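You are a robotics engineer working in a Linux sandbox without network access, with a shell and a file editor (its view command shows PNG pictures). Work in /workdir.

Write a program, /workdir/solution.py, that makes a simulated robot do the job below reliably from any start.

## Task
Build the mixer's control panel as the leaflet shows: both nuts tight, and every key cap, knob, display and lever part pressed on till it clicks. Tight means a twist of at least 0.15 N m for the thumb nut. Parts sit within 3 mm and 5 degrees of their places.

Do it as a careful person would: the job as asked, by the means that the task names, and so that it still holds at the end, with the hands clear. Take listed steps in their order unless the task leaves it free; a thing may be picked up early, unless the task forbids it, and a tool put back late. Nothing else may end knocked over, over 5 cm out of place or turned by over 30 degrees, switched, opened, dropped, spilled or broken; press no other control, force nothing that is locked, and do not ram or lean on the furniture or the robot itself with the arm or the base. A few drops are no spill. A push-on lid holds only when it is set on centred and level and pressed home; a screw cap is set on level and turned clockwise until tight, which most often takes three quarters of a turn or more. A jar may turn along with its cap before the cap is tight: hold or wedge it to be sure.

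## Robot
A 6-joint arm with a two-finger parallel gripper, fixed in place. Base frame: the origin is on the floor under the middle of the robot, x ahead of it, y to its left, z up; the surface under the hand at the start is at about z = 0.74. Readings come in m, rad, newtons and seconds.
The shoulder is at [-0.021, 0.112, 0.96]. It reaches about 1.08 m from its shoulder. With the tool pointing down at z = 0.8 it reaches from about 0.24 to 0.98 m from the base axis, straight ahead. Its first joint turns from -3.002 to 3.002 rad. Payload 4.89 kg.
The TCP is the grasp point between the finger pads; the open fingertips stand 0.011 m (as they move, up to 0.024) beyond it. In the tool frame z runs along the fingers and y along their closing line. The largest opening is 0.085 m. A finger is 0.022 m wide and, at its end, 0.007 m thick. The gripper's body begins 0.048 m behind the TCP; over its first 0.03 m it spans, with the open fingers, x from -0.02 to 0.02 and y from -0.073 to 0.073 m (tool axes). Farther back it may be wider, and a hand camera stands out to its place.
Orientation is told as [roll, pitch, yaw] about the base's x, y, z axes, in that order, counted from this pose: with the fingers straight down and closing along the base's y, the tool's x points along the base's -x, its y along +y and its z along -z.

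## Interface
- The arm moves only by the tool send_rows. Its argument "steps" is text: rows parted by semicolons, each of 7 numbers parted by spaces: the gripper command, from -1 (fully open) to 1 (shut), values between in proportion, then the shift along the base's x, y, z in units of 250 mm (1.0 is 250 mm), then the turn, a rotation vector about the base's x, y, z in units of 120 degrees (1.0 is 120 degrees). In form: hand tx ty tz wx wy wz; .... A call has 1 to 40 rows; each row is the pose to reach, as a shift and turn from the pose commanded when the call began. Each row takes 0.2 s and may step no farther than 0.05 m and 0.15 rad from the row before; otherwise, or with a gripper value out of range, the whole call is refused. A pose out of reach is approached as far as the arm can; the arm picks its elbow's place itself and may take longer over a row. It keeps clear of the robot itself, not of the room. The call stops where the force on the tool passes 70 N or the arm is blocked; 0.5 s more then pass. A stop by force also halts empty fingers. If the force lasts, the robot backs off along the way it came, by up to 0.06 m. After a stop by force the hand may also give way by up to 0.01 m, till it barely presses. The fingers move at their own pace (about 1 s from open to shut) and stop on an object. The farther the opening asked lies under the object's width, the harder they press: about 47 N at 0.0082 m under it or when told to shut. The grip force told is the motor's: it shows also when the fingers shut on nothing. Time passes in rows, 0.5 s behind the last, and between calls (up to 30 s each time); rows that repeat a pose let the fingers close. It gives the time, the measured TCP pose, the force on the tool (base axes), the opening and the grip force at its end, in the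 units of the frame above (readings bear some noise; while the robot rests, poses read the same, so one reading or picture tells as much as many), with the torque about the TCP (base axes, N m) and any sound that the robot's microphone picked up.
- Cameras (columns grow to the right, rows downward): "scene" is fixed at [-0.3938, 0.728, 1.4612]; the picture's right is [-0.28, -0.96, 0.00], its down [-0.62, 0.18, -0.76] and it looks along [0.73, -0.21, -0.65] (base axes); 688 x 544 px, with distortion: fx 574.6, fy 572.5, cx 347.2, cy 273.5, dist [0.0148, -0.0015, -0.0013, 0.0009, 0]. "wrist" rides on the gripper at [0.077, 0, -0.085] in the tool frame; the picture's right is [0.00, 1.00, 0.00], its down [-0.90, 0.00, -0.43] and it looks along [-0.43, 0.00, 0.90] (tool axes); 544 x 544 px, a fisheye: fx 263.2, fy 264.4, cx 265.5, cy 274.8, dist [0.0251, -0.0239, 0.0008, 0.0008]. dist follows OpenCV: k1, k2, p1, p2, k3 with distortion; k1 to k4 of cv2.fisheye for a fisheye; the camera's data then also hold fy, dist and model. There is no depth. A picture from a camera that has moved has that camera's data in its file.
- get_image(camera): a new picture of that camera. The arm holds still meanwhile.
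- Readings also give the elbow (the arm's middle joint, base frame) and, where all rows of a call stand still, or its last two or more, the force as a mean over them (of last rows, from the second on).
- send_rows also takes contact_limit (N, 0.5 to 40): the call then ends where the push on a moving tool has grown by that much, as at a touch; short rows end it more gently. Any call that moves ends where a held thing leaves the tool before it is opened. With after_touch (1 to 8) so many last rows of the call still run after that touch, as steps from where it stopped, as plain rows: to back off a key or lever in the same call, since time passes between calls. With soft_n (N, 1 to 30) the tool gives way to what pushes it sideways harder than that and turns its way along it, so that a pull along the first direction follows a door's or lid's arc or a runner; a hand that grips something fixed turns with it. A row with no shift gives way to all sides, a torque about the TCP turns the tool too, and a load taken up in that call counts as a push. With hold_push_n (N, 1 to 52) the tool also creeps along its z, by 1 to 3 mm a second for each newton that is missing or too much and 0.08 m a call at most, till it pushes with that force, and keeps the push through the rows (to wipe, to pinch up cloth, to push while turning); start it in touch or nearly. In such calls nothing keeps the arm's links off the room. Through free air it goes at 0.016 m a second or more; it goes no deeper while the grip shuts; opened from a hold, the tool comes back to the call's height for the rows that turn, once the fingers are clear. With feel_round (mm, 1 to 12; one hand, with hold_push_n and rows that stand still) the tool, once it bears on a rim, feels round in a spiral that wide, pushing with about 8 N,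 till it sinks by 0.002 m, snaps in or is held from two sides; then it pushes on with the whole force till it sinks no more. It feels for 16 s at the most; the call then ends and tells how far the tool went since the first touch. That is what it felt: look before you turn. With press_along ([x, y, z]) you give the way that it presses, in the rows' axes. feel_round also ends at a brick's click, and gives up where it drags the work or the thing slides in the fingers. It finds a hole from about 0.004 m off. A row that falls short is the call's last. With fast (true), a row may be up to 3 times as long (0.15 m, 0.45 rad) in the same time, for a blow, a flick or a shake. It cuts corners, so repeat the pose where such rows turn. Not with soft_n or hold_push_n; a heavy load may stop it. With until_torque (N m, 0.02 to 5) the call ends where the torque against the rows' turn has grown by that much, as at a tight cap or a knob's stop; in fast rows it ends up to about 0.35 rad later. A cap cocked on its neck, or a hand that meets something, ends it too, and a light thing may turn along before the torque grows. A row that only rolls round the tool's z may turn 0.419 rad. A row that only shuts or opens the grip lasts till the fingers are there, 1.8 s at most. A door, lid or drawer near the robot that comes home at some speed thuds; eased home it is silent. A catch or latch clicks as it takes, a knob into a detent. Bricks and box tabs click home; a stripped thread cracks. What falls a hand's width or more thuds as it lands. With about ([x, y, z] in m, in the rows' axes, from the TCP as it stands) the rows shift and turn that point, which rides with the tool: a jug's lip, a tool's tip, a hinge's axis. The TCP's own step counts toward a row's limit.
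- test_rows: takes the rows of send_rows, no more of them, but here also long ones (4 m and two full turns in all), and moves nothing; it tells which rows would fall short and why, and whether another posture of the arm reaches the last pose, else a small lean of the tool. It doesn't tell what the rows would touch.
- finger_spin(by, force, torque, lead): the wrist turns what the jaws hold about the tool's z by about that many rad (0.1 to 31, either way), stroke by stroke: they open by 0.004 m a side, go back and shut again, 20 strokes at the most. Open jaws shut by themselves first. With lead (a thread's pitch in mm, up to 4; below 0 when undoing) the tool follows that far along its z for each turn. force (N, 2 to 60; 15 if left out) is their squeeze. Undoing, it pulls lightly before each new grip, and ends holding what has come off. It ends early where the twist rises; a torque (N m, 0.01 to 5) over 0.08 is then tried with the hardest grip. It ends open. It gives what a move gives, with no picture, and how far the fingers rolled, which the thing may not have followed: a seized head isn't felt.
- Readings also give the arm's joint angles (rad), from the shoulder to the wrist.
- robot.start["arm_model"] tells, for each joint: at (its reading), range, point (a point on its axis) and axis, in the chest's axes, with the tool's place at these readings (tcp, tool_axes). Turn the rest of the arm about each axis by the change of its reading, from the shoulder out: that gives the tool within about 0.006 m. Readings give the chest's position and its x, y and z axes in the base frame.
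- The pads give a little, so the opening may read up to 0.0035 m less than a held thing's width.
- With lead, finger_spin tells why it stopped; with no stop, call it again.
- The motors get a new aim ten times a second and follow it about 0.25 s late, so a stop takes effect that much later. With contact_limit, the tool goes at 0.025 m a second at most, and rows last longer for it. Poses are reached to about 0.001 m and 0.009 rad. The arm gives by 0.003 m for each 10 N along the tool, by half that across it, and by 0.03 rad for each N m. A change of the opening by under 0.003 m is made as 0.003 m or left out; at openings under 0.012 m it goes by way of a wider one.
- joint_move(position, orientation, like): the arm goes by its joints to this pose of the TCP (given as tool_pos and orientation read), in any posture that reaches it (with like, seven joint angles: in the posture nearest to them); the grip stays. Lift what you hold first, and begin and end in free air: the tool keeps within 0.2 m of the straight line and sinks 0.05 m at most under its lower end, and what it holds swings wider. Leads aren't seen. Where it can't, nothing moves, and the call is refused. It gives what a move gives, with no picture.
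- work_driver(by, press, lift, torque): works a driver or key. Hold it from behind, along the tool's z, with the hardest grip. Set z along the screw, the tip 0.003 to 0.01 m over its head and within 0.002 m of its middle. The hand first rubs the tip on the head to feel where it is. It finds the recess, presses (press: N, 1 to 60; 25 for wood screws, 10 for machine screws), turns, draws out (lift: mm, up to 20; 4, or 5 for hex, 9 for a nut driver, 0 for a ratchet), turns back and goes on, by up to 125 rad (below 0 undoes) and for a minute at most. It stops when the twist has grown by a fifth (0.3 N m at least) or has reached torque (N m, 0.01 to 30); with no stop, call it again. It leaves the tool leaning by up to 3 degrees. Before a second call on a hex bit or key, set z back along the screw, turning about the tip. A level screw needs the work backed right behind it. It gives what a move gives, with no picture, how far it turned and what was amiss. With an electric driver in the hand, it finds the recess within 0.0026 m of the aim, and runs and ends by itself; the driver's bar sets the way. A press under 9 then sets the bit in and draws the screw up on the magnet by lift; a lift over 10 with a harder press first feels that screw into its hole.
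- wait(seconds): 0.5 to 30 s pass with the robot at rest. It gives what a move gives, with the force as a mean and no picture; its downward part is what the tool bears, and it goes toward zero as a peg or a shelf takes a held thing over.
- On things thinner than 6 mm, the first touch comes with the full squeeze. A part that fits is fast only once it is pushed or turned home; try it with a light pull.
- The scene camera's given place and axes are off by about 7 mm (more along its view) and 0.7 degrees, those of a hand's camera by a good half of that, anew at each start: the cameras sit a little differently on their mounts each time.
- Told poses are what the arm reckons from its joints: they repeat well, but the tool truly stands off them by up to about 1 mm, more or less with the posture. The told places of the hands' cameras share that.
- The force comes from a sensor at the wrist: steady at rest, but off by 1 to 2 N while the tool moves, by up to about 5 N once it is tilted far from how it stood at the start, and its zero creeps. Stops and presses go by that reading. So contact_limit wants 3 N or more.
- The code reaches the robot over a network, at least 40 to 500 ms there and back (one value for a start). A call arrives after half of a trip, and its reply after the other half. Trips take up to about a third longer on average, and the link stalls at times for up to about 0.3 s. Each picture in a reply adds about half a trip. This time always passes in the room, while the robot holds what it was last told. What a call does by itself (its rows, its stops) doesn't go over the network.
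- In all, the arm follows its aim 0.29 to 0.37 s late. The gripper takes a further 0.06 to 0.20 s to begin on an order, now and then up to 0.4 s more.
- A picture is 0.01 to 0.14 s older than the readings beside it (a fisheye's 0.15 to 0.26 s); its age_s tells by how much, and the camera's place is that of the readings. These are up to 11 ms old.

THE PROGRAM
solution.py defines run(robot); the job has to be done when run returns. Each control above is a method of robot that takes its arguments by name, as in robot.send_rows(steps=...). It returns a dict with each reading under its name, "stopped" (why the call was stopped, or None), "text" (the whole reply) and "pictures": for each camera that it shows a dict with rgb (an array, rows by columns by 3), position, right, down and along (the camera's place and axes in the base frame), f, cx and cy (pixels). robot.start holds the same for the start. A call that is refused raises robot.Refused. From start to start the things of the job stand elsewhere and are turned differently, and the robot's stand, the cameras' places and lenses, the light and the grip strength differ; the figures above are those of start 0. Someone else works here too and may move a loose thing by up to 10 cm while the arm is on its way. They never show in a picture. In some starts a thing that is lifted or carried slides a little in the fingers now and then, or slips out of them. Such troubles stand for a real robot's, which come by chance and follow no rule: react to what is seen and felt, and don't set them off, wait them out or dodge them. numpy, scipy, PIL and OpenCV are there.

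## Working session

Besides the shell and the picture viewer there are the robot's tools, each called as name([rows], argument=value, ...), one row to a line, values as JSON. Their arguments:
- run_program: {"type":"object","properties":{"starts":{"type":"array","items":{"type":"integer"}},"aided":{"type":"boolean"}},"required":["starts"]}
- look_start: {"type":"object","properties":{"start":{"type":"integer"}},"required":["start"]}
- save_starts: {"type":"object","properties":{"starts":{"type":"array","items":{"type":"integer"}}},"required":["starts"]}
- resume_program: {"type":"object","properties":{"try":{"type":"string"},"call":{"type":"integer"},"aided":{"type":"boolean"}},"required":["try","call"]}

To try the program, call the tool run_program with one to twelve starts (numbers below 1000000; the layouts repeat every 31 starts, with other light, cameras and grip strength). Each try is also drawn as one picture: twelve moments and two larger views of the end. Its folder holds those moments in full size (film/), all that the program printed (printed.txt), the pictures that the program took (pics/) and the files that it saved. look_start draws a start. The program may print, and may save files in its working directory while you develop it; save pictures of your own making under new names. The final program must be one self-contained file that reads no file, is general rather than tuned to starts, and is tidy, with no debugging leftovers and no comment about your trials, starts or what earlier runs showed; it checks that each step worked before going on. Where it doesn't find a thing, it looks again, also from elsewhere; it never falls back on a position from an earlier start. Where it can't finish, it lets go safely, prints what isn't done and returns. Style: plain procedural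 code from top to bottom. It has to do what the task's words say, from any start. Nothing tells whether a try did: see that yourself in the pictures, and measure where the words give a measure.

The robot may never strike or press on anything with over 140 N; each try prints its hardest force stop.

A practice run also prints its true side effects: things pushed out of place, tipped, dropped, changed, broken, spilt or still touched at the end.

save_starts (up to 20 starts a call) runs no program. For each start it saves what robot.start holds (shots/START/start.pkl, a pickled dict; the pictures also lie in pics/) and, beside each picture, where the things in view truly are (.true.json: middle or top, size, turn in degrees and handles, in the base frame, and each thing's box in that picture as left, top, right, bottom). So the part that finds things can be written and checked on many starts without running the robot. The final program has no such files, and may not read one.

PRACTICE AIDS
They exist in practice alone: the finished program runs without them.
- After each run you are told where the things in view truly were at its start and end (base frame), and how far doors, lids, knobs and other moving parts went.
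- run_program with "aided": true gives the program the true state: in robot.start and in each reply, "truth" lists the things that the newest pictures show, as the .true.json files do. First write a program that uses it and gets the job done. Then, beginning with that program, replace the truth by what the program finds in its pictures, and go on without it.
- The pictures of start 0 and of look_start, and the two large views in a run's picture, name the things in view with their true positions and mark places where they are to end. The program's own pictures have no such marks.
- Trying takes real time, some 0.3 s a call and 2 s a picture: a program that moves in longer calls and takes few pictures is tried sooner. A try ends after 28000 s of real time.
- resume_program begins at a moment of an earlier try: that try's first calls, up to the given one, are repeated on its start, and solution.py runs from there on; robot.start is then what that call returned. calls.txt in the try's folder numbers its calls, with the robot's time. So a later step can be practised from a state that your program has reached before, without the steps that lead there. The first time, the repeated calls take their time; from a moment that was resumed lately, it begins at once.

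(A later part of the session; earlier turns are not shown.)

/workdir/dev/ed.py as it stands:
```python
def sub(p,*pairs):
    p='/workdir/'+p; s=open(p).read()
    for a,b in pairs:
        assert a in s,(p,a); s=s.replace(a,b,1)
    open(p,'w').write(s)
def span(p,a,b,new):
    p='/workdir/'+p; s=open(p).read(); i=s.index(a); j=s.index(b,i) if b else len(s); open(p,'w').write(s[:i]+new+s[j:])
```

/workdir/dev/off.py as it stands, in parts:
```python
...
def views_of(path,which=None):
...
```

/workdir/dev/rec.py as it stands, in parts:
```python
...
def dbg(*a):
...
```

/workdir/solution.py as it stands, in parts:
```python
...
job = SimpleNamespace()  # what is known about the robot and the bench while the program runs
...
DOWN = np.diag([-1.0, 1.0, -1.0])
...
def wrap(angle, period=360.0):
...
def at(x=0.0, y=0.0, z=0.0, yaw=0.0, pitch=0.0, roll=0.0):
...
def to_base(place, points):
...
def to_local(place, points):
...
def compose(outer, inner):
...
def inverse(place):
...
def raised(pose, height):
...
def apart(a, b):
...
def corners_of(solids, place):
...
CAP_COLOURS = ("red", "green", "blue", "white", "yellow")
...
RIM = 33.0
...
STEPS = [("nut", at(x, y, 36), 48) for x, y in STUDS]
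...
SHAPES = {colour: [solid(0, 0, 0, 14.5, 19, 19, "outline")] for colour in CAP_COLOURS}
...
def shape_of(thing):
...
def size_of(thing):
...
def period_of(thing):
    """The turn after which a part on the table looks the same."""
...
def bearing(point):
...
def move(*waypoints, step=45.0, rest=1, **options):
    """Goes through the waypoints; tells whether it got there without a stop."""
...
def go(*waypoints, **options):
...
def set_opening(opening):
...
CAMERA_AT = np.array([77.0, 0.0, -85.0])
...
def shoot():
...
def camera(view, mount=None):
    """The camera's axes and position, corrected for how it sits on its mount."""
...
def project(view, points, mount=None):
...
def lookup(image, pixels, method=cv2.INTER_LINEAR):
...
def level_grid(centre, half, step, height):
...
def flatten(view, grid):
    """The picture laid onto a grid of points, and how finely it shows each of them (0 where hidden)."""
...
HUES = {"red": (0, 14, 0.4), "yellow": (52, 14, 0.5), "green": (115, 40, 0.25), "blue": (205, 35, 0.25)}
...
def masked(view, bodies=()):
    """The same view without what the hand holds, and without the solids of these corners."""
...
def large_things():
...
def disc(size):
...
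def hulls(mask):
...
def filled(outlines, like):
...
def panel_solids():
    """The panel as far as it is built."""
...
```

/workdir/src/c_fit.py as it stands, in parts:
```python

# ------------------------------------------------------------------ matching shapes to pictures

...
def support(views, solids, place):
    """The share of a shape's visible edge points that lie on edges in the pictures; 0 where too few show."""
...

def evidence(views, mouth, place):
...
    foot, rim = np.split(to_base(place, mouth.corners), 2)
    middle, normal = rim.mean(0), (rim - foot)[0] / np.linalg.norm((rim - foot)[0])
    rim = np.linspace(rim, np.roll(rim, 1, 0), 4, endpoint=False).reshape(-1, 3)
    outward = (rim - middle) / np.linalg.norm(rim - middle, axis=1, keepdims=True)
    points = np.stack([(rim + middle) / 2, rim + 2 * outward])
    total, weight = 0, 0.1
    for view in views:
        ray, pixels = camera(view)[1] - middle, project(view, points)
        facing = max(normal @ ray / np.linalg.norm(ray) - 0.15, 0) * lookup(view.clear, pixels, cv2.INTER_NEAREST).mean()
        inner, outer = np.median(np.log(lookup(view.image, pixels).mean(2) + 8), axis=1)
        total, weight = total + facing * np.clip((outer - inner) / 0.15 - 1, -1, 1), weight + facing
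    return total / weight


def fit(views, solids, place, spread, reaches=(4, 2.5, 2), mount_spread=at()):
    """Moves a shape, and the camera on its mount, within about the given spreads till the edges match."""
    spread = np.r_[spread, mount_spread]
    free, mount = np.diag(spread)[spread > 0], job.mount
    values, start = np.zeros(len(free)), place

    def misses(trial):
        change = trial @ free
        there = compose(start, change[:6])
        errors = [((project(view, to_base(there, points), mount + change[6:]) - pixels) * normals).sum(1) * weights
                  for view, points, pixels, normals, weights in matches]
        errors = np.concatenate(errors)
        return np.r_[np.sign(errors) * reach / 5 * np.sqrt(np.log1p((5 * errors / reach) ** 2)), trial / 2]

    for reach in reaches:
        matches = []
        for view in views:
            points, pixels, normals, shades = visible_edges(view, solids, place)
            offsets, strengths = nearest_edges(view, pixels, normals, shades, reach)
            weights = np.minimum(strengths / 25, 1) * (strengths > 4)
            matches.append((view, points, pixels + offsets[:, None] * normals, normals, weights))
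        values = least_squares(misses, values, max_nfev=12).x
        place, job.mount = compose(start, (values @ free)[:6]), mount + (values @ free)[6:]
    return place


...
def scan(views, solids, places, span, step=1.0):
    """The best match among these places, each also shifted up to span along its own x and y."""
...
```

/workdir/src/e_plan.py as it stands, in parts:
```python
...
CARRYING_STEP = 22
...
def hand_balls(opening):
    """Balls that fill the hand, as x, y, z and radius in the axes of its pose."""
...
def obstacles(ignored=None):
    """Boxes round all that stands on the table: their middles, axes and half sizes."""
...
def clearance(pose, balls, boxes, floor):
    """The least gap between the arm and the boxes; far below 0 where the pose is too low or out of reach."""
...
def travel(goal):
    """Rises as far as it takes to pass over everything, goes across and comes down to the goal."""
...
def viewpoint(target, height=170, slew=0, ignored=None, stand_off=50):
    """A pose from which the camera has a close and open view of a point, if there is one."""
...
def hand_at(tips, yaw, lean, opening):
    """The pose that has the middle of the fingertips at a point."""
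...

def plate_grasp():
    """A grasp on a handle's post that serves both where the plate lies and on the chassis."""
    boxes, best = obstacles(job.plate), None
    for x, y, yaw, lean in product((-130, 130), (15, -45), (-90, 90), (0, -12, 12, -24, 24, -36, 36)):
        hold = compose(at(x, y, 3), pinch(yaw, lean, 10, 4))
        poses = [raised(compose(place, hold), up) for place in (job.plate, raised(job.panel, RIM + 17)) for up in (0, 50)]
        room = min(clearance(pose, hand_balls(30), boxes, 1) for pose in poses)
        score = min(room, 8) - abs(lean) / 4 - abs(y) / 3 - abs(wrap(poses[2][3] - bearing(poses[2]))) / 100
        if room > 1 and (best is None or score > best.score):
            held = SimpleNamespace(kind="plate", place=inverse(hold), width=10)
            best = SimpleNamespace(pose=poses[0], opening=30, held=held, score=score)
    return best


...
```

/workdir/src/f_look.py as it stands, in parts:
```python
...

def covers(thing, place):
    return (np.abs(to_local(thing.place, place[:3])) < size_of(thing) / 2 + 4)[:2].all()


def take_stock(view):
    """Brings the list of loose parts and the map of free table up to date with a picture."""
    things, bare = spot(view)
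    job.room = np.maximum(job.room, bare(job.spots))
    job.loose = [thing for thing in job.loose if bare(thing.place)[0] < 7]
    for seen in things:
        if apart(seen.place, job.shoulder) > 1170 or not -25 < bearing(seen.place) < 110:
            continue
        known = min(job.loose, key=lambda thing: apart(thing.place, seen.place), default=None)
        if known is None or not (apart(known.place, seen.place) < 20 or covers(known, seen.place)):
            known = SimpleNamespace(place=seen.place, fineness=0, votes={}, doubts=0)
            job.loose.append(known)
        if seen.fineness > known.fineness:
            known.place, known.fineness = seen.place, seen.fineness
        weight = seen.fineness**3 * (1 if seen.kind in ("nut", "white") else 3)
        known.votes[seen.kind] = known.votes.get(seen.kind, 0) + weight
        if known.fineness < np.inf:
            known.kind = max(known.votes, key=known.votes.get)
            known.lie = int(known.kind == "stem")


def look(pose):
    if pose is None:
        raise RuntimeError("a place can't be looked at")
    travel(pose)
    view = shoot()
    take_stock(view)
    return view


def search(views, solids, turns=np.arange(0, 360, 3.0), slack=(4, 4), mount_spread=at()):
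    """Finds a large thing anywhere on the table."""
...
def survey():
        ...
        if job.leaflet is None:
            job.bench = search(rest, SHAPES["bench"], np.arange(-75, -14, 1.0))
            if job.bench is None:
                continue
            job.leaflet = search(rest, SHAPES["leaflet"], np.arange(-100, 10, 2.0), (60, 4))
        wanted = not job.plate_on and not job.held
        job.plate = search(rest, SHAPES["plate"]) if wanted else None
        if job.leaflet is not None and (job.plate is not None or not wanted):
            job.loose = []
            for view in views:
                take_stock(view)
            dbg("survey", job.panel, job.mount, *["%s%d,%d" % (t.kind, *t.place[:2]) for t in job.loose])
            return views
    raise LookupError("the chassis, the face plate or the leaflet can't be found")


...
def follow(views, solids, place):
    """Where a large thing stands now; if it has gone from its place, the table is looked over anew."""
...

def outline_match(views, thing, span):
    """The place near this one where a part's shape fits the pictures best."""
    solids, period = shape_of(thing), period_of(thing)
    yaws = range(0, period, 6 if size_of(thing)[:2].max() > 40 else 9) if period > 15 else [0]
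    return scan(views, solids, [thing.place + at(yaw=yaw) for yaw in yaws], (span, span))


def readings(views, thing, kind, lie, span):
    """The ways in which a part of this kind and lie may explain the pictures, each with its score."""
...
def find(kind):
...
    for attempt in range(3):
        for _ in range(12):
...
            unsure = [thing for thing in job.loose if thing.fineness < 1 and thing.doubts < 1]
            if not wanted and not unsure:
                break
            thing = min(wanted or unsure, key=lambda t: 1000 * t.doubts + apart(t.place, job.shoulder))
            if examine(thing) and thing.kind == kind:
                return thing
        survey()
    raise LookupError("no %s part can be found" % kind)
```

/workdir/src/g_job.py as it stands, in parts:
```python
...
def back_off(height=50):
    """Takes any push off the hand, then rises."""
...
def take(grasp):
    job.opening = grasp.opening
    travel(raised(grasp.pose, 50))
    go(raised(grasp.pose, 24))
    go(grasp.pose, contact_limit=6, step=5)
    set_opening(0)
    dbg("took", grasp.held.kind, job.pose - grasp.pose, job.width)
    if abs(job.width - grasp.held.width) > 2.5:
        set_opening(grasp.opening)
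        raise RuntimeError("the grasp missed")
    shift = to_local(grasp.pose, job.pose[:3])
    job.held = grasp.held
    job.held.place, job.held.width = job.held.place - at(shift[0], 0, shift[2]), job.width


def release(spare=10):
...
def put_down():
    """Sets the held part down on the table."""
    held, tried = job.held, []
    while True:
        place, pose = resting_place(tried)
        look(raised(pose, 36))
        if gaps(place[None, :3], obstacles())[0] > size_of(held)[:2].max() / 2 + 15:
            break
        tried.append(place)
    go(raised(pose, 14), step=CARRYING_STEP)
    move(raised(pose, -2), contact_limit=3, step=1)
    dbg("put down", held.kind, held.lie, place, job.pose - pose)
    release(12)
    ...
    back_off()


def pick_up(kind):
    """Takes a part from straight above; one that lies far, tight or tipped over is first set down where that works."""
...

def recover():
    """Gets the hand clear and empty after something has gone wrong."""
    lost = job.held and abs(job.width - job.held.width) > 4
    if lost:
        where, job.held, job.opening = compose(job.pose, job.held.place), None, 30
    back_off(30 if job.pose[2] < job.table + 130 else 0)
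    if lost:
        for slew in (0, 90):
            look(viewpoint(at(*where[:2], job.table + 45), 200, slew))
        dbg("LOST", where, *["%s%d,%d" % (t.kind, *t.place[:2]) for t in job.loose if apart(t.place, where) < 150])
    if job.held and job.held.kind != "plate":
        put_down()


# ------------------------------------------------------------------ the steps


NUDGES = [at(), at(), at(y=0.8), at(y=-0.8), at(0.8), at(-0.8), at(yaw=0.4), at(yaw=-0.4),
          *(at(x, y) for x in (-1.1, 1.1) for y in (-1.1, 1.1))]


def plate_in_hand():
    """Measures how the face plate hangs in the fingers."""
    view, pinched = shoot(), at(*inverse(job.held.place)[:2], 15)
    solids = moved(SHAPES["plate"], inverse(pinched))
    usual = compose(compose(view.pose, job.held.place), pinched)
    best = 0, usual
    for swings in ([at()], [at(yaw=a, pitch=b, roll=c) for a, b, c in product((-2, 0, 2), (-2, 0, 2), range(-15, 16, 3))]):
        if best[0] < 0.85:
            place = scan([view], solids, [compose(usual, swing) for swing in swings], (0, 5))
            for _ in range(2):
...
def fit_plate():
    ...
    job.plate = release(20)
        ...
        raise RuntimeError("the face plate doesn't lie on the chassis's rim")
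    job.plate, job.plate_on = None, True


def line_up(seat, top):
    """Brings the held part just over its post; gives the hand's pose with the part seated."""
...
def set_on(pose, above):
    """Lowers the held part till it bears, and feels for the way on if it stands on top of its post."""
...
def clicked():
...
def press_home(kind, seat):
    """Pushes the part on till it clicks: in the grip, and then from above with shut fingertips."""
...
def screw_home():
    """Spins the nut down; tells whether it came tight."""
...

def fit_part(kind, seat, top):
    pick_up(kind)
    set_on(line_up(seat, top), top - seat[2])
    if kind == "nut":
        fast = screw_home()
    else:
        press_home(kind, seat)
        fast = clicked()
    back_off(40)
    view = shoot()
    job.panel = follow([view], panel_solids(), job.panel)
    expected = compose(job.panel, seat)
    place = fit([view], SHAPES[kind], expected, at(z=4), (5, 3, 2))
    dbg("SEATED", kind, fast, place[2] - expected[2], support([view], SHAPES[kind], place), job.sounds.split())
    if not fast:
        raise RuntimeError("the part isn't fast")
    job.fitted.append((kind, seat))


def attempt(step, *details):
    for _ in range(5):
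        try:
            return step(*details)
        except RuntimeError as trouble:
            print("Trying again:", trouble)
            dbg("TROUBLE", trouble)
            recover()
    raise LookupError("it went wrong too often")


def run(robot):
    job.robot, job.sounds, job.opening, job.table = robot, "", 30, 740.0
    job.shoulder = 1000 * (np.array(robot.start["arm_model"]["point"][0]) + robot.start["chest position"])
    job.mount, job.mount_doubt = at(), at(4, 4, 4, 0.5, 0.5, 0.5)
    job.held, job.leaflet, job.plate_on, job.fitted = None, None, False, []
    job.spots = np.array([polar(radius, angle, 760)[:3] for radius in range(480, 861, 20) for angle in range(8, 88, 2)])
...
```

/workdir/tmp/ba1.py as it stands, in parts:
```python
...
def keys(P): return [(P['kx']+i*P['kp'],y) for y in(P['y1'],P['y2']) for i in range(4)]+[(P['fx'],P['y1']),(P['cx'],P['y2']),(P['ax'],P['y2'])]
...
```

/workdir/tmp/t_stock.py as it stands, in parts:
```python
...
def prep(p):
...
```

```bash
cd /workdir; python3 - <<'E'
exec(open('/workdir/dev/ed.py').read())
span('src/c_fit.py','def evidence','def fit(views','''def evidence(views, mouth, place):
    """How clearly a mouth shows dark in the face round it: from -1 (absent) over 0 (unseen) to 1."""
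    foot, rim = np.split(to_base(place, mouth.corners), 2)
    middle, normal = rim.mean(0), (rim - foot)[0] / np.linalg.norm((rim - foot)[0])
    rim = np.linspace(rim, np.roll(rim, 1, 0), 6, endpoint=False).reshape(-1, 3) - middle
    rings = np.stack([0.35 * rim, 0.6 * rim, 0.8 * rim, rim + 2.3 * rim / np.linalg.norm(rim, axis=1, keepdims=True)])
    terms, depths = np.dstack([rings, np.ones(rings.shape[:2])]), []
    for view in views:
        ray, pixels = camera(view)[1] - middle, project(view, middle + rings)
        if normal @ ray > 0.2 * np.linalg.norm(ray) and lookup(view.clear, pixels, cv2.INTER_NEAREST).all():
            light = np.log(lookup(cv2.GaussianBlur(view.image, (0, 0), 0.5), pixels).mean(2) + 8)
            darkness = terms @ np.linalg.lstsq(terms[-1], light[-1], rcond=1e-6)[0] - light
            depths.append(np.percentile(darkness[:-1], 85) - np.percentile(darkness[-1], 85))
    return np.clip((max(depths) - 0.26) / 0.15, -1, 1) if depths else 0


''')
span('src/f_look.py','def outline_match',None,'''def readings(views, place, kind, lie, span):
    """The ways in which a part of this kind and lie, near this place, may explain the pictures."""
    part = SimpleNamespace(kind=kind, lie=lie)
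    solids, period = shape_of(part), period_of(part)
    yaws = range(0, period, 6 if size_of(part)[:2].max() > 40 else 9) if period > 15 else [0]
    rough = scan(views, solids, [place + at(yaw=yaw) for yaw in yaws], (span, span))
    for yaw in (0, 180)[:1 + lie % 2]:
        place = fit(views, solids, rough + at(yaw=yaw), at(2, 2, 0, 6 * (period > 15)), (3, 2, 1.5))
        mouths = [evidence(views, s, place) for s in solids if s.edges == "mouth" and len(views) > 1] or [0]
        share = support(views, [s for s in solids if s.edges != "mouth"], place)
        yield SimpleNamespace(kind=kind, lie=lie, place=place, share=share, score=share + 0.25 * sum(mouths) / len(mouths)**0.5)


def examine(thing, kind):
    """Looks closely at a loose part to make sure what it is and exactly how it lies.

    Once a part of the wanted kind has fallen, it also looks from four sides and reckons with any lie.
    """
    pose = viewpoint(thing.place, 175, (0, 70, -70)[thing.doubts], thing)
    thing.doubts += 1
    views = [] if pose is None else [look(pose)]
    if not views or all(other is not thing for other in job.loose):
        return False
    guesses, span = {(thing.kind, thing.lie)}, 7 if size_of(thing)[:2].max() < 40 else 12
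    if kind in job.fallen and (thing.kind == kind or not {kind, thing.kind} & HUES.keys()):
        poses = [viewpoint(thing.place, 140, slew, thing, 120) for slew in (-130, -45, 45, 130)]
        views += [glance(pose) for pose in poses if pose is not None]
        rivals = [other for other, _, _ in STEPS[len(job.fitted):] if not {kind, other} & HUES.keys()]
        guesses = {(other, usual_lie(other)) for other in rivals} | {(kind, 0), (kind, 1), (kind, 2 if kind != "stem" else 1)}
        span = 14
    views = [masked(view, large_things()) for view in views]
    found = sorted((r for guess in guesses for r in readings(views, thing.place, *guess, span)), key=lambda r: -r.score)
    dbg("examine", thing.kind, len(views), found[0].place, *["%s%d %.2f %.2f |" % (r.kind, r.lie, r.share, r.score) for r in found[:3]])
    if found[0].share < 0.5:
        thing.fineness = 0
        return False
    thing.kind, thing.lie, thing.place = found[0].kind, found[0].lie, found[0].place
    thing.fineness, thing.doubts = np.inf, thing.doubts - 1
    job.loose = [other for other in job.loose if other is thing or not covers(thing, other.place)]
    for view in views:
        take_stock(masked(view, corners_of(shape_of(thing), thing.place)))
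    return True


def look_round_panel():
    """Looks at the table along the chassis's four walls, which hide what lies close to them."""
    for x, y, yaw in ((-75, -105, 90), (75, -105, 90), (165, 0, 180), (75, 105, 270), (-75, 105, 270), (-165, 0, 0)):
        target = compose(job.panel, at(x, y, 0, yaw))
        pose = viewpoint(target, 190, np.clip(wrap(target[3] - bearing(target)), -130, 130))
        if pose is not None:
            look(pose)


def find(kind):
    """A loose part of this kind, looked at closely; searches anew if none is known."""
    near = job.fallen.get(kind, job.shoulder)
    for search_anew in (survey, look_round_panel, survey, None):
        for _ in range(20):
            wanted = [thing for thing in job.loose if thing.kind == kind and thing.doubts < 3]
            unsure = [thing for thing in job.loose if thing.fineness < np.inf and not thing.doubts and thing.kind not in HUES]
            if not wanted and not unsure:
                break
            thing = min(wanted or unsure, key=lambda thing: 1000 * thing.doubts + apart(thing.place, near))
            if examine(thing, kind) and thing.kind == kind:
                return thing
        if search_anew:
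            search_anew()
    raise RuntimeError("no %s part can be found" % kind)


# ------------------------------------------------------------------ looking at the panel


def panel_views():
    """Two pictures of the whole panel from above, taken from the same two places each time."""
    yaw = min((-90, 90), key=lambda yaw: abs(wrap(job.panel[3] + yaw - bearing(job.panel) + 10)))
    job.opening, views = 30, []
    for x in sorted((-55, 55), key=lambda x: apart(to_base(job.panel, [x, 0, 0]), job.pose)):
        pose = compose(compose(job.panel, at(x, 0, RIM + 205, yaw)), at(-10, 0, 0) - at(*DOWN @ CAMERA_AT))
        views.append((x, glance(pose)))
    views = [view for _, view in sorted(views, key=lambda entry: entry[0])]
    job.panel = follow(views, panel_solids(), job.panel)
    return views


def newcomer(views):
    """Points in what has come onto the panel since the last step was done, at the height of its middle."""
    best = np.empty((0, 3))
    for height in range(42, 75, 3):
        grid, differs = level_grid((0, 0), 155, 1, height), True
        for before, now in zip(job.reference.views, views):
            (old, seen), (new, still) = flatten(before, to_base(job.reference.panel, grid)), flatten(now, to_base(job.panel, grid))
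            inside = (seen * still > 0) & (np.abs(grid[..., :2]) < [146, 86]).all(2)
            change = np.log(cv2.GaussianBlur(new, (0, 0), 1.2).clip(0) + 25) - np.log(cv2.GaussianBlur(old, (0, 0), 1.2).clip(0) + 25)
            change = np.abs(change - np.median(change[inside], axis=0)).max(2)
            differs &= cv2.morphologyEx(np.uint8(inside & (change > 0.2)), cv2.MORPH_CLOSE, disc(7))
        for outline in hulls(cv2.morphologyEx(differs, cv2.MORPH_OPEN, disc(7))):
            points = grid[filled([outline], differs) & differs > 0]
            best = max(best, points, key=len)
    dbg("newcomer", len(best), best.mean(0) if len(best) else "")
    return to_base(job.panel, best) if len(best) > 130 else None
''')
sub('src/f_look.py',('''def look(pose):
    if pose is None:
        raise RuntimeError("a place can't be looked at")
    travel(pose)
    view = shoot()
''','''def glance(pose):
    if pose is None:
        raise RuntimeError("a place can't be looked at")
    travel(pose)
    return shoot()


def look(pose):
    view = glance(pose)
'''),
('def covers(','''def usual_lie(kind):
    return int(kind == "stem")


def covers('''),
('known.lie = int(known.kind == "stem")','known.lie = usual_lie(known.kind)'),
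('not (apart(known.place, seen.place) < 20 or covers(known, seen.place))','not is_same(known, seen)'),
('def take_stock','''def is_same(known, seen):
    """Whether a part just seen is one that is known already."""
    if seen.fineness > 0.9 and known.fineness > 0.9 and seen.kind != known.kind and {seen.kind, known.kind} & HUES.keys():
        return apart(known.place, seen.place) < 12
    return covers(known, seen.place) or apart(known.place, seen.place) < (20 if known.fineness < np.inf else 15)


def take_stock'''),
('''            job.loose = []
            for view''','''            for thing in job.loose:
                thing.fineness, thing.doubts, thing.votes = 0, 0, {thing.kind: 0.1}
            for view'''))
sub('src/e_plan.py',('def plate_grasp','''def rescuing_grasp(kind, points):
    """A grasp from above on a part that lies anyhow on the panel, given points in its middle level."""
    boxes, middle, choices = obstacles(), points.mean(0), []
    for yaw, rise, spare in product(range(-90, 91, 15), (-6, -3, 0, 3), (12, 6)):
        spot = at(*middle, bearing(middle) + yaw)
        across = to_local(spot, points)[:, 1]
        pose = compose(spot, hand_at([0, (across.min() + across.max()) / 2, rise], 0, 0, 20))
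        opening = min(np.ptp(across) + spare, 85)
        room = clearance(pose, hand_balls(opening), boxes, 0)
        choices.append((min(room, 3) - 9 * (room < 0.3) - rise / 2 - np.ptp(across) / 2 + spare / 4, opening, pose, spot))
    _, opening, pose, spot = max(choices, key=lambda choice: choice[0])
    held = SimpleNamespace(kind=kind, lie=0, place=compose(inverse(pose), raised(spot, -10)), width=None)
    return SimpleNamespace(pose=pose, opening=opening, held=held)


def plate_grasp'''))
sub('src/g_job.py',
('    if abs(job.width - grasp.held.width) > 2.5:','    if job.width < 5 or abs(job.width - (grasp.held.width or job.width)) > 2.5:'),
('''    go(raised(pose, 14), step=CARRYING_STEP)
    move(raised(pose, -2), contact_limit=3, step=1)''','''    go(raised(pose, 16), step=CARRYING_STEP)
    move(raised(pose, -8), contact_limit=3, step=1)'''),
('    job.held, job.leaflet, job.plate_on, job.fitted = None, None, False, []','    job.held, job.leaflet, job.plate_on, job.fitted, job.loose, job.fallen = None, None, False, [], [], {}'),
('''    job.plate, job.plate_on = None, True
''','''    job.plate, job.plate_on = None, True
    job.reference = SimpleNamespace(views=panel_views(), panel=job.panel)
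'''))
span('src/g_job.py','def recover','# ---------------','''def recover():
    """Gets the hand clear and empty after something has gone wrong."""
    held, lost = job.held, job.held and abs(job.width - job.held.width) > 4
    if lost:
        where, job.held, job.opening = compose(job.pose, held.place), None, 30
        job.fallen[held.kind] = where
    back_off(30 if job.pose[2] < job.table + 130 else 0)
    if lost:
        for slew in (0, 90):
            look(viewpoint(at(*where[:2], job.table + 45), 200, slew))
        dbg("LOST", where, *["%s%d,%d" % (t.kind, *t.place[:2]) for t in job.loose if apart(t.place, where) < 150])
    if job.held and held.kind != "plate":
        job.fallen[held.kind] = job.pose
        put_down()


def clear_panel(kind):
    """Takes a part that has fallen on the panel, or sits askew on it, back to the table."""
    points = newcomer(panel_views())
    if points is not None:
        job.fallen[kind] = job.pose
        take(rescuing_grasp(kind, points))
        if not move(raised(job.pose, 25), contact_limit=12, step=5):
            release()
            raise RuntimeError("a part is stuck on the panel")
        put_down()
        job.loose[-1].fineness = 0


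''')
span('src/g_job.py','def fit_part','def attempt','''def fit_part(kind, seat, top):
    if job.troubled:
        clear_panel(kind)
    pick_up(kind)
    set_on(line_up(seat, top), top - seat[2])
    if kind == "nut":
        fast = screw_home()
    else:
        press_home(kind, seat)
        fast = clicked()
    back_off(40)
    views, solids = panel_views(), SHAPES[kind]
    place = fit(views, solids, compose(job.panel, seat), at(1, 1, 4, 3), (4, 3, 2))
    dbg("SEATED", kind, fast, compose(inverse(compose(job.panel, seat)), place)[:4], support(views, solids, place), job.sounds.split())
    newcomer(views)
    if not fast:
        raise RuntimeError("the part isn't fast")
    job.fitted.append((kind, seat))
    job.reference = SimpleNamespace(views=views, panel=job.panel)


''')
span('src/g_job.py','def attempt','def run','''def attempt(step, *details):
    """Does a step, and begins it anew from an empty hand where it goes wrong."""
    job.troubled = False
    for _ in range(7):
        try:
            if job.troubled:
                recover()
            return step(*details)
        except RuntimeError as trouble:
            print("Trying again:", trouble)
            dbg("TROUBLE", trouble)
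            job.troubled = True
    raise LookupError("it went wrong too often")


''')
E
cat src/*.py dev/rec.py > solution.py; python3 -c "import ast;ast.parse(open('/workdir/solution.py').read())"
(cat tmp/t_stock.py; cat <<'E'
import re
# single-view examination on recorded close views, with all yaws scanned
for p in sorted(glob.glob('runs/017*')):
    prep(p); txt=open(p+'/dbg.txt').read(); c0=int(re.search(r'\[(\d+)\] calibrated',txt)[1]); job.mount=np.array(eval(re.search(r'calibrated \d+ \[.*?\] (\[.*?\])',txt)[1])); out=[]
    M=[m for m in re.finditer(r'\[(\d+)\] examine (nut|knob|display|grip|stem|upright stem|blue) \[([^\]]*)\] ([\d.]+)',txt)]
    k=dict(vars(job)); V={v.call:v for v in views_of(p,[int(m[1]) for m in M])}; vars(job).update(k)
    for m in M:
        pl=np.array(eval('['+m[3]+']')); kind=m[2].split()[-1]; lie=int(m[2]=='stem')
        r=max(readings([V[int(m[1])]],pl+at(3,-3,0,50),kind,lie,7 if kind in('nut','knob','blue') else 12),key=lambda r:r.score)
        out.append('%s%d %.1f %d %s>%.2f'%(kind[:2],lie,apart(r.place,pl),wrap(r.place[3]-pl[3],period_of(r)) if period_of(r)>15 else 0,m[4],r.share))
    print(p[-3:],' | '.join(out))
E
) | dev/o.sh
```

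```text
t10 nu0 0.0 0 0.95>0.93 | nu0 0.0 0 0.91>0.81 | st1 0.3 0 0.67>0.71 | di0 0.1 0 1.0>1.00 | bl0 0.1 0 1.0>1.00 | st1 0.2 0 0.72>0.65 | kn0 0.0 0 1.0>1.00 | gr0 0.1 1 0.65>0.75 | gr0 15.7 23 0.39>0.09 | kn0 0.0 0 1.0>1.00 | bl0 0.1 0 1.0>1.00 | st1 0.2 0 0.68>0.65 | kn0 0.1 0 1.0>1.00 | gr0 0.2 1 0.69>0.80 | gr0 14.6 23 0.34>0.12 | kn0 0.0 0 1.0>1.00 | bl0 0.0 0 1.0>1.00
rt3 nu0 0.0 0 0.95>0.93 | nu0 0.0 0 0.97>0.90 | bl0 0.0 0 1.0>1.00 | kn0 0.0 0 0.98>1.00 | kn0 0.1 0 1.0>1.00 | di0 0.1 0 1.0>1.00 | st1 0.0 0 0.72>0.71 | st0 0.1 0 0.83>0.84 | gr0 0.2 1 0.77>0.75
rt4 nu0 0.0 0 0.96>0.83 | nu0 0.0 0 0.95>0.93 | bl0 0.0 0 1.0>1.00 | kn0 0.0 0 1.0>1.00 | kn0 0.0 0 1.0>1.00 | di0 0.1 0 1.0>1.00 | st1 0.3 0 0.64>0.70 | st1 1.1 0 0.72>0.67 | st0 0.1 -2 0.78>0.77 | gr0 0.2 0 0.59>0.86
rt5 nu0 0.0 0 0.94>0.88 | nu0 0.0 0 0.96>0.90 | bl0 0.1 0 1.0>1.00 | kn0 0.0 0 1.0>1.00 | kn0 0.0 0 1.0>1.00 | di0 0.1 0 1.0>1.00 | st1 0.0 0 0.71>0.74 | st1 0.3 0 0.76>0.79 | kn0 6.8 0 0.37>0.47 | gr0 0.2 0 0.63>0.77 | gr0 0.2 0 0.67>0.78
rt6 nu0 0.0 0 0.94>0.79 | bl0 0.0 0 1.0>1.00 | nu0 0.0 0 0.94>0.93
rt7 nu0 0.0 0 0.95>0.83 | nu0 0.0 0 0.94>0.86 | bl0 0.0 0 1.0>1.00 | kn0 0.0 0 1.0>1.00 | kn0 0.0 0 0.95>1.00 | di0 0.1 0 1.0>1.00 | st1 0.8 -1 0.68>0.64 | st0 0.0 0 0.83>0.84 | gr0 0.0 -1 0.8>0.79 | gr0 0.3 1 0.66>0.74
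rt8 nu0 0.0 0 0.95>0.93 | nu0 0.0 0 0.95>0.90 | bl0 0.0 0 0.95>0.95 | kn0 0.0 0 0.98>1.00 | kn0 0.0 0 0.97>1.00 | di0 0.1 0 0.92>1.00 | st1 0.2 0 0.64>0.69 | st1 0.4 0 0.79>0.89 | st1 1.5 0 0.77>0.79 | st0 0.3 4 0.86>0.85 | gr0 0.1 0 0.61>0.71
rt9 nu0 0.0 0 0.92>0.91 | nu0 0.0 0 0.97>0.90 | bl0 0.0 0 1.0>1.00 | kn0 0.0 0 1.0>1.00 | kn0 0.1 0 1.0>1.00 | di0 0.1 0 1.0>1.00 | st1 1.6 0 0.72>0.71 | st1 0.8 0 0.7>0.76 | st0 0.0 0 0.84>0.80 | gr0 0.3 -3 0.76>0.78
```

```bash
cd /workdir; cat > dev/x_drop.py <<'E'


# practice overlay: lets go of parts at random places
_line_up, _attempt = line_up, attempt
CHANCE = 0.3


def line_up(seat, top):
    if not hasattr(job, "rng"):
        job.rng, job.dice = np.random.default_rng(int(job.robot.start["pictures"]["wrist"]["f"] * 1000)), set()
    key, rng = tuple(seat), job.rng
    if key not in job.dice:
        job.dice.add(key)
        if rng.random() < (CHANCE if job.held.kind in CAP_COLOURS else 1.6 * CHANCE):
            start, goal = compose(job.pose, job.held.place)[:3], to_base(job.panel, seat[:3]) + [0, 0, top - seat[2] + 30]
            point = start + (goal - start) * rng.uniform(0.2, 1)
            if np.all(np.abs(to_local(job.panel, point)[:2]) < [175, 115]):
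                point[2] = max(point[2], job.table + 78)
            pose = compose(at(*point, bearing(point) + rng.uniform(-60, 60), rng.uniform(-30, 30), rng.uniform(-20, 20)), inverse(job.held.place))
            travel(pose)
            dbg("DROP", job.held.kind, to_local(job.panel, point))
            set_opening(job.width + 14)
            set_opening(0)
            raise RuntimeError("let go on purpose")
    return _line_up(seat, top)


def attempt(step, *details):
    try:
        _attempt(step, *details)
    except LookupError as trouble:
        if step is not fit_part or getattr(job, "skipped", 0) > 1:
            raise
        job.skipped = getattr(job, "skipped", 0) + 1
        print("SKIPPED", details[0]); dbg("SKIPPED", details[0])
        recover()
        job.reference = SimpleNamespace(views=panel_views(), panel=job.panel)
E
python3 - <<'E'
exec(open('/workdir/dev/ed.py').read())
sub('src/g_job.py',('            print("Trying again:", trouble)\n',''))
sub('src/f_look.py',('raise RuntimeError("no %s part','raise LookupError("no %s part'))
E
cat src/*.py dev/x_drop.py dev/rec.py > solution.py; rm -rf tmp/src_019; cp -r src tmp/src_019
```

```text
(no output)
```

run_program(starts=[11,12,13,14,15,16,17,18])

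```text
start 11: the program ran to its end; ended at 2297 s after 1022 calls; force stops 0; side effects: none; picture: runs/019_start11/film.png
truly, at the start (base frame, m): panel chassis middle [0.555, 0.547, 0.764], turned -53.0 degrees; face plate middle [0.34, 0.915, 0.756], turned 144.0 degrees; thumb nut middle [0.458, 0.37, 0.748], turned 128.0 degrees; thumb nut middle [0.798, 0.243, 0.748], turned 64.0 degrees; red key cap middle [0.318, 0.63, 0.747], turned -84.0 degrees; red key cap middle [0.263, 0.679, 0.747], turned 28.0 degrees; red key cap middle [0.296, 0.577, 0.747], turned -152.0 degrees; red key cap middle [0.389, 0.659, 0.747], turned -26.0 degrees; green key cap middle [0.746, 0.226, 0.747], turned -170.0 degrees; green key cap middle [0.948, 0.56, 0.747], turned -9.0 degrees; green key cap middle [0.703, 0.649, 0.747], turned 85.0 degrees; green key cap middle [0.39, 0.48, 0.747], turned -167.0 degrees; white key cap middle [0.752, 0.481, 0.747], turned -83.0 degrees; yellow key cap middle [0.762, 0.589, 0.747], turned 91.0 degrees; blue key cap middle [0.61, 0.676, 0.747], turned 106.0 degrees; audio knob middle [0.502, 0.793, 0.749], turned -149.0 degrees
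truly, at the end (base frame, m): panel chassis middle [0.566, 0.554, 0.764], turned -47.0 degrees; face plate middle [0.566, 0.554, 0.789], turned -47.0 degrees; thumb nut middle [0.535, 0.672, 0.784], turned -158.0 degrees; thumb nut middle [0.683, 0.515, 0.784], turned 176.0 degrees; red key cap middle [0.515, 0.597, 0.785], turned -47.0 degrees; red key cap middle [0.534, 0.577, 0.785], turned 133.0 degrees; red key cap middle [0.496, 0.618, 0.785], turned -47.0 degrees; red key cap middle [0.553, 0.556, 0.785], turned 43.0 degrees; green key cap middle [0.502, 0.547, 0.785], turned 133.0 degrees; green key cap middle [0.947, 0.563, 0.747], turned -3.0 degrees; green key cap middle [0.483, 0.567, 0.785], turned 134.0 degrees; green key cap middle [0.463, 0.588, 0.785], turned -48.0 degrees; white key cap middle [0.546, 0.499, 0.785], turned -137.0 degrees; yellow key cap middle [0.567, 0.477, 0.785], turned 43.0 degrees; blue key cap middle [0.589, 0.518, 0.785], turned 133.0 degrees; audio knob middle [0.645, 0.537, 0.786], turned 105.0 degrees
SKIPPED green
calls 1023 real s 3064 in calls 2825

start 12: the program ran to its end; ended at 2318 s after 972 calls; force stops 0; side effects: none; picture: runs/019_start12/film.png
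truly, at the start (base frame, m): panel chassis middle [0.553, 0.541, 0.764], turned -133.0 degrees; face plate middle [0.248, 0.868, 0.756], turned -47.0 degrees; thumb nut middle [0.559, 0.764, 0.748], turned 174.0 degrees; thumb nut middle [0.622, 0.305, 0.748], turned -84.0 degrees; red key cap middle [0.294, 0.545, 0.747], turned 38.0 degrees; red key cap middle [0.15, 0.71, 0.747], turned -35.0 degrees; red key cap middle [0.109, 0.813, 0.747], turned -103.0 degrees; red key cap middle [0.333, 0.618, 0.747], turned 26.0 degrees; green key cap middle [0.76, 0.329, 0.747], turned 7.0 degrees; green key cap middle [0.803, 0.441, 0.747], turned -162.0 degrees; green key cap middle [0.551, 0.289, 0.747], turned 55.0 degrees; green key cap middle [0.871, 0.459, 0.747], turned -140.0 degrees; white key cap middle [0.35, 0.704, 0.747], turned 7.0 degrees; yellow key cap middle [0.776, 0.518, 0.747], turned -31.0 degrees; blue key cap middle [0.797, 0.374, 0.747], turned 105.0 degrees; audio knob middle [0.442, 0.895, 0.749], turned 103.0 degrees
truly, at the end (base frame, m): panel chassis middle [0.556, 0.54, 0.764], turned -133.0 degrees; face plate middle [0.556, 0.54, 0.789], turned -133.0 degrees; thumb nut middle [0.525, 0.421, 0.784], turned -161.0 degrees; thumb nut middle [0.672, 0.58, 0.784], turned -80.0 degrees; red key cap middle [0.615, 0.615, 0.785], turned 47.0 degrees; red key cap middle [0.577, 0.574, 0.785], turned -43.0 degrees; red key cap middle [0.558, 0.554, 0.785], turned 47.0 degrees; red key cap middle [0.596, 0.595, 0.785], turned 47.0 degrees; green key cap middle [0.544, 0.604, 0.785], turned 137.0 degrees; green key cap middle [0.563, 0.624, 0.785], turned -133.0 degrees; green key cap middle [0.582, 0.645, 0.785], turned 47.0 degrees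; green key cap middle [0.525, 0.583, 0.785], turned -133.0 degrees; white key cap middle [0.5, 0.556, 0.785], turned -43.0 degrees; yellow key cap middle [0.48, 0.534, 0.785], turned -43.0 degrees; blue key cap middle [0.522, 0.515, 0.785], turned 138.0 degrees; audio knob middle [0.545, 0.46, 0.786], turned 86.0 degrees
SKIPPED display
calls 973 real s 3123 in calls 2918

start 13: the program ran to its end; ended at 1945 s after 807 calls; force stops 0; side effects: none; picture: runs/019_start13/film.png
truly, at the start (base frame, m): panel chassis middle [0.484, 0.618, 0.764], turned -48.0 degrees; face plate middle [0.256, 0.954, 0.756], turned -119.0 degrees; thumb nut middle [0.489, 0.416, 0.748], turned 63.0 degrees; thumb nut middle [0.457, 0.45, 0.748], turned -34.0 degrees; red key cap middle [0.073, 0.848, 0.747], turned -17.0 degrees; red key cap middle [0.328, 0.586, 0.747], turned -145.0 degrees; red key cap middle [0.353, 0.754, 0.747], turned -155.0 degrees; red key cap middle [0.52, 0.774, 0.747], turned -2.0 degrees; green key cap middle [0.608, 0.36, 0.747], turned 37.0 degrees; green key cap middle [0.549, 0.314, 0.747], turned 32.0 degrees; green key cap middle [0.663, 0.641, 0.747], turned 87.0 degrees; green key cap middle [0.616, 0.427, 0.747], turned 40.0 degrees; white key cap middle [0.29, 0.537, 0.747], turned 169.0 degrees; yellow key cap middle [0.785, 0.237, 0.747], turned 0.0 degrees; blue key cap middle [0.716, 0.192, 0.747], turned -42.0 degrees; audio knob middle [0.381, 0.556, 0.749], turned -9.0 degrees
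truly, at the end (base frame, m): panel chassis middle [0.493, 0.625, 0.764], turned -43.0 degrees; face plate middle [0.493, 0.625, 0.789], turned -43.0 degrees; thumb nut middle [0.453, 0.741, 0.784], turned 145.0 degrees; thumb nut middle [0.612, 0.595, 0.784], turned -78.0 degrees; red key cap middle [0.459, 0.646, 0.785], turned 47.0 degrees; red key cap middle [0.418, 0.684, 0.785], turned -43.0 degrees; red key cap middle [0.439, 0.665, 0.785], turned -132.0 degrees; red key cap middle [0.48, 0.627, 0.785], turned -133.0 degrees; green key cap middle [0.409, 0.632, 0.785], turned -43.0 degrees; green key cap middle [0.388, 0.651, 0.785], turned 138.0 degrees; green key cap middle [0.429, 0.614, 0.785], turned 137.0 degrees; green key cap middle [0.45, 0.595, 0.785], turned -133.0 degrees; white key cap middle [0.477, 0.569, 0.785], turned -132.0 degrees; yellow key cap middle [0.499, 0.549, 0.785], turned -42.0 degrees; blue key cap middle [0.518, 0.592, 0.785], turned 47.0 degrees; audio knob middle [0.548, 0.637, 0.786], turned 69.0 degrees
SKIPPED display
calls 808 real s 2767 in calls 2588

start 14: the program ran to its end; ended at 2723 s after 1165 calls; force stops 0; side effects: none; picture: runs/019_start14/film.png
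truly, at the start (base frame, m): panel chassis middle [0.495, 0.598, 0.764], turned -44.0 degrees; face plate middle [0.268, 0.883, 0.756], turned 120.0 degrees; thumb nut middle [0.865, 0.492, 0.748], turned -5.0 degrees; thumb nut middle [0.649, 0.427, 0.748], turned 92.0 degrees; red key cap middle [0.137, 0.793, 0.747], turned 63.0 degrees; red key cap middle [0.371, 0.716, 0.747], turned -131.0 degrees; red key cap middle [0.584, 0.743, 0.747], turned -74.0 degrees; red key cap middle [0.619, 0.46, 0.747], turned -36.0 degrees; green key cap middle [0.687, 0.398, 0.747], turned 80.0 degrees; green key cap middle [0.808, 0.393, 0.747], turned -105.0 degrees; green key cap middle [0.667, 0.472, 0.747], turned 128.0 degrees; green key cap middle [0.719, 0.513, 0.747], turned 65.0 degrees; white key cap middle [0.713, 0.452, 0.747], turned -16.0 degrees; yellow key cap middle [0.578, 0.272, 0.747], turned -25.0 degrees; blue key cap middle [0.664, 0.691, 0.747], turned 80.0 degrees; audio knob middle [0.54, 0.791, 0.749], turned -160.0 degrees
truly, at the end (base frame, m): panel chassis middle [0.494, 0.598, 0.764], turned -44.0 degrees; face plate middle [0.494, 0.598, 0.789], turned -44.0 degrees; thumb nut middle [0.612, 0.565, 0.784], turned -35.0 degrees; thumb nut middle [0.457, 0.714, 0.784], turned -160.0 degrees; red key cap middle [0.461, 0.619, 0.785], turned 136.0 degrees; red key cap middle [0.44, 0.638, 0.785], turned -134.0 degrees; red key cap middle [0.481, 0.599, 0.785], turned -44.0 degrees; red key cap middle [0.42, 0.658, 0.785], turned 135.0 degrees; green key cap middle [0.39, 0.626, 0.785], turned -134.0 degrees; green key cap middle [0.45, 0.568, 0.785], turned -44.0 degrees; green key cap middle [0.43, 0.587, 0.785], turned 46.0 degrees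; green key cap middle [0.41, 0.607, 0.785], turned 137.0 degrees; white key cap middle [0.477, 0.542, 0.785], turned -134.0 degrees; yellow key cap middle [0.499, 0.521, 0.785], turned -134.0 degrees; blue key cap middle [0.518, 0.563, 0.785], turned -44.0 degrees; audio knob middle [0.574, 0.585, 0.786], turned 96.0 degrees
SKIPPED stem
SKIPPED grip
calls 1166 real s 3822 in calls 3583

start 15: the program ran to its end; ended at 2862 s after 1207 calls; force stops 0; side effects: none; picture: runs/019_start15/film.png
truly, at the start (base frame, m): panel chassis middle [0.437, 0.612, 0.764], turned -45.0 degrees; face plate middle [0.204, 0.975, 0.756], turned -47.0 degrees; thumb nut middle [0.454, 0.784, 0.748], turned -9.0 degrees; thumb nut middle [0.66, 0.526, 0.748], turned 115.0 degrees; red key cap middle [0.181, 0.594, 0.747], turned 47.0 degrees; red key cap middle [0.107, 0.836, 0.747], turned -152.0 degrees; red key cap middle [0.341, 0.825, 0.747], turned -137.0 degrees; red key cap middle [0.378, 0.484, 0.747], turned -27.0 degrees; green key cap middle [0.668, 0.623, 0.747], turned -54.0 degrees; green key cap middle [0.722, 0.484, 0.747], turned -140.0 degrees; green key cap middle [0.479, 0.737, 0.747], turned -84.0 degrees; green key cap middle [0.719, 0.343, 0.747], turned -157.0 degrees; white key cap middle [0.461, 0.364, 0.747], turned 125.0 degrees; yellow key cap middle [0.755, 0.412, 0.747], turned -18.0 degrees; blue key cap middle [0.578, 0.465, 0.747], turned -99.0 degrees; audio knob middle [0.278, 0.557, 0.749], turned -164.0 degrees
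truly, at the end (base frame, m): panel chassis middle [0.442, 0.618, 0.764], turned -42.0 degrees; face plate middle [0.442, 0.618, 0.789], turned -42.0 degrees; thumb nut middle [0.561, 0.588, 0.784], turned 50.0 degrees; thumb nut middle [0.401, 0.733, 0.784], turned -169.0 degrees; red key cap middle [0.387, 0.657, 0.785], turned 138.0 degrees; red key cap middle [0.408, 0.638, 0.785], turned -132.0 degrees; red key cap middle [0.429, 0.619, 0.786], turned -133.0 degrees; red key cap middle [0.367, 0.675, 0.785], turned 48.0 degrees; green key cap middle [0.379, 0.605, 0.785], turned 47.0 degrees; green key cap middle [0.351, 0.539, 0.75], turned 28.0 degrees; green key cap middle [0.358, 0.624, 0.785], turned 48.0 degrees; green key cap middle [0.337, 0.643, 0.785], turned -43.0 degrees; white key cap middle [0.427, 0.562, 0.785], turned -132.0 degrees; yellow key cap middle [0.449, 0.542, 0.785], turned 48.0 degrees; blue key cap middle [0.467, 0.584, 0.785], turned 48.0 degrees; audio knob middle [0.497, 0.63, 0.786], turned -103.0 degrees
SKIPPED green
calls 1208 real s 3706 in calls 3368

start 16: the program ran to its end; ended at 2548 s after 1057 calls; force stops 0; side effects: none; picture: runs/019_start16/film.png
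truly, at the start (base frame, m): panel chassis middle [0.393, 0.574, 0.764], turned -50.0 degrees; face plate middle [0.228, 0.854, 0.756], turned -45.0 degrees; thumb nut middle [0.505, 0.332, 0.748], turned 154.0 degrees; thumb nut middle [0.661, 0.261, 0.748], turned 8.0 degrees; red key cap middle [0.4, 0.77, 0.747], turned -59.0 degrees; red key cap middle [0.212, 0.55, 0.747], turned 1.0 degrees; red key cap middle [0.064, 0.759, 0.747], turned -3.0 degrees; red key cap middle [0.156, 0.698, 0.747], turned -74.0 degrees; green key cap middle [0.654, 0.493, 0.747], turned -123.0 degrees; green key cap middle [0.599, 0.314, 0.747], turned 111.0 degrees; green key cap middle [0.61, 0.565, 0.747], turned -1.0 degrees; green key cap middle [0.737, 0.453, 0.747], turned -125.0 degrees; white key cap middle [0.805, 0.448, 0.747], turned 88.0 degrees; yellow key cap middle [0.754, 0.514, 0.747], turned -62.0 degrees; blue key cap middle [0.542, 0.38, 0.747], turned 5.0 degrees; audio knob middle [0.358, 0.419, 0.749], turned 114.0 degrees
truly, at the end (base frame, m): panel chassis middle [0.394, 0.574, 0.764], turned -49.0 degrees; face plate middle [0.394, 0.575, 0.789], turned -49.0 degrees; thumb nut middle [0.367, 0.694, 0.784], turned 14.0 degrees; thumb nut middle [0.492, 0.4, 0.75], turned 94.0 degrees; red key cap middle [0.381, 0.577, 0.785], turned 41.0 degrees; red key cap middle [0.326, 0.641, 0.785], turned 131.0 degrees; red key cap middle [0.362, 0.599, 0.785], turned 41.0 degrees; red key cap middle [0.344, 0.62, 0.785], turned -49.0 degrees; green key cap middle [0.329, 0.57, 0.785], turned 131.0 degrees; green key cap middle [0.292, 0.612, 0.785], turned -140.0 degrees; green key cap middle [0.311, 0.591, 0.785], turned 41.0 degrees; green key cap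 middle [0.347, 0.549, 0.785], turned 131.0 degrees; white key cap middle [0.372, 0.521, 0.785], turned -139.0 degrees; yellow key cap middle [0.391, 0.498, 0.785], turned 41.0 degrees; blue key cap middle [0.415, 0.538, 0.785], turned 131.0 degrees; audio knob middle [0.45, 0.58, 0.786], turned -174.0 degrees
SKIPPED nut
SKIPPED display
calls 1058 real s 3108 in calls 2807

start 17: the program crashed; ended at 153 s after 52 calls; force stops 0; side effects: wj face plate is still touched; picture: runs/019_start17/film.png
truly, at the start (base frame, m): panel chassis middle [0.541, 0.61, 0.764], turned 121.0 degrees; face plate middle [0.339, 0.864, 0.756], turned -44.0 degrees; thumb nut middle [0.443, 0.499, 0.748], turned 101.0 degrees; thumb nut middle [0.431, 0.45, 0.748], turned 52.0 degrees; red key cap middle [0.172, 0.775, 0.747], turned 55.0 degrees; red key cap middle [0.211, 0.815, 0.747], turned 18.0 degrees; red key cap middle [0.095, 0.742, 0.747], turned -95.0 degrees; red key cap middle [0.196, 0.692, 0.747], turned 178.0 degrees; green key cap middle [0.768, 0.504, 0.747], turned -87.0 degrees; green key cap middle [0.656, 0.288, 0.747], turned -61.0 degrees; green key cap middle [0.636, 0.343, 0.747], turned 168.0 degrees; green key cap middle [0.564, 0.785, 0.747], turned 149.0 degrees; white key cap middle [0.407, 0.534, 0.747], turned -85.0 degrees; yellow key cap middle [0.566, 0.341, 0.747], turned 2.0 degrees; blue key cap middle [0.816, 0.38, 0.747], turned 13.0 degrees; audio knob middle [0.128, 0.798, 0.749], turned 71.0 degrees
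truly, at the end (base frame, m): panel chassis middle [0.541, 0.61, 0.764], turned 121.0 degrees; face plate middle [0.855, 0.28, 1.02], turned -72.0 degrees; thumb nut middle [0.443, 0.499, 0.748], turned 101.0 degrees; thumb nut middle [0.431, 0.45, 0.748], turned 52.0 degrees; red key cap middle [0.172, 0.775, 0.747], turned 55.0 degrees; red key cap middle [0.211, 0.815, 0.747], turned 18.0 degrees; red key cap middle [0.095, 0.742, 0.747], turned -95.0 degrees; red key cap middle [0.196, 0.692, 0.747], turned 178.0 degrees; green key cap middle [0.768, 0.504, 0.747], turned -87.0 degrees; green key cap middle [0.656, 0.288, 0.747], turned -61.0 degrees; green key cap middle [0.636, 0.343, 0.747], turned 168.0 degrees; green key cap middle [0.564, 0.785, 0.747], turned 149.0 degrees; white key cap middle [0.407, 0.534, 0.747], turned -85.0 degrees; yellow key cap middle [0.566, 0.341, 0.747], turned 2.0 degrees; blue key cap middle [0.816, 0.38, 0.747], turned 13.0 degrees; audio knob middle [0.128, 0.798, 0.749], turned 71.0 degrees
calls 53 real s 250 in calls 155
Traceback (most recent call last):
  File "solution.py", line 1476, in run
    _run(rec)
    ~~~~^^^^^
  File "solution.py", line 1410, in run
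    attempt(fit_plate)
    ~~~~~~~^^^^^^^^^^^
  File "solution.py", line 1445, in attempt
    _attempt(step, *details)
    ~~~~~~~~^^^^^^^^^^^^^^^^
  File "solution.py", line 1393, in attempt
    return step(*details)
  File "solution.py", line 1257, in fit_plate
    job.plate = follow([look(viewpoint(raised(job.plate, 35), 200))], SHAPES["plate"], job.plate)
                                       ~~~~~~^^^^^^^^^^^^^^^
  File "solution.py", line 64, in raised
    return pose + at(z=height)
           ~~~~~^~~~~~~~~~~~~~
TypeError: unsupported operand type(s) for +: 'NoneType' and 'float'

start 18: the program ran to its end; ended at 2808 s after 1127 calls; force stops 0; side effects: none; picture: runs/019_start18/film.png
truly, at the start (base frame, m): panel chassis middle [0.495, 0.608, 0.764], turned -45.0 degrees; face plate middle [0.299, 0.951, 0.756], turned -36.0 degrees; thumb nut middle [0.674, 0.521, 0.748], turned 153.0 degrees; thumb nut middle [0.387, 0.449, 0.748], turned -140.0 degrees; red key cap middle [0.541, 0.839, 0.747], turned -2.0 degrees; red key cap middle [0.21, 0.84, 0.747], turned 57.0 degrees; red key cap middle [0.191, 0.653, 0.747], turned 13.0 degrees; red key cap middle [0.287, 0.638, 0.747], turned -134.0 degrees; green key cap middle [0.566, 0.403, 0.747], turned -175.0 degrees; green key cap middle [0.836, 0.489, 0.747], turned -133.0 degrees; green key cap middle [0.42, 0.47, 0.747], turned 133.0 degrees; green key cap middle [0.592, 0.239, 0.747], turned -67.0 degrees; white key cap middle [0.648, 0.434, 0.747], turned 103.0 degrees; yellow key cap middle [0.611, 0.352, 0.747], turned -131.0 degrees; blue key cap middle [0.712, 0.378, 0.747], turned -50.0 degrees; audio knob middle [0.681, 0.587, 0.749], turned 141.0 degrees
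truly, at the end (base frame, m): panel chassis middle [0.505, 0.618, 0.764], turned -39.0 degrees; face plate middle [0.505, 0.618, 0.789], turned -39.0 degrees; thumb nut middle [0.707, 0.517, 0.75], turned -86.0 degrees; thumb nut middle [0.458, 0.731, 0.784], turned -77.0 degrees; red key cap middle [0.491, 0.619, 0.785], turned -39.0 degrees; red key cap middle [0.47, 0.637, 0.785], turned 141.0 degrees; red key cap middle [0.427, 0.672, 0.785], turned 50.0 degrees; red key cap middle [0.448, 0.654, 0.785], turned -39.0 degrees; green key cap middle [0.442, 0.603, 0.785], turned -40.0 degrees; green key cap middle [0.463, 0.585, 0.785], turned 51.0 degrees; green key cap middle [0.42, 0.62, 0.785], turned -130.0 degrees; green key cap middle [0.399, 0.638, 0.785], turned 50.0 degrees; white key cap middle [0.492, 0.561, 0.785], turned 51.0 degrees; yellow key cap middle [0.515, 0.542, 0.785], turned 140.0 degrees; blue key cap middle [0.532, 0.586, 0.785], turned -129.0 degrees; audio knob middle [0.559, 0.633, 0.786], turned 63.0 degrees
SKIPPED nut
SKIPPED display
calls 1128 real s 3339 in calls 2954
```

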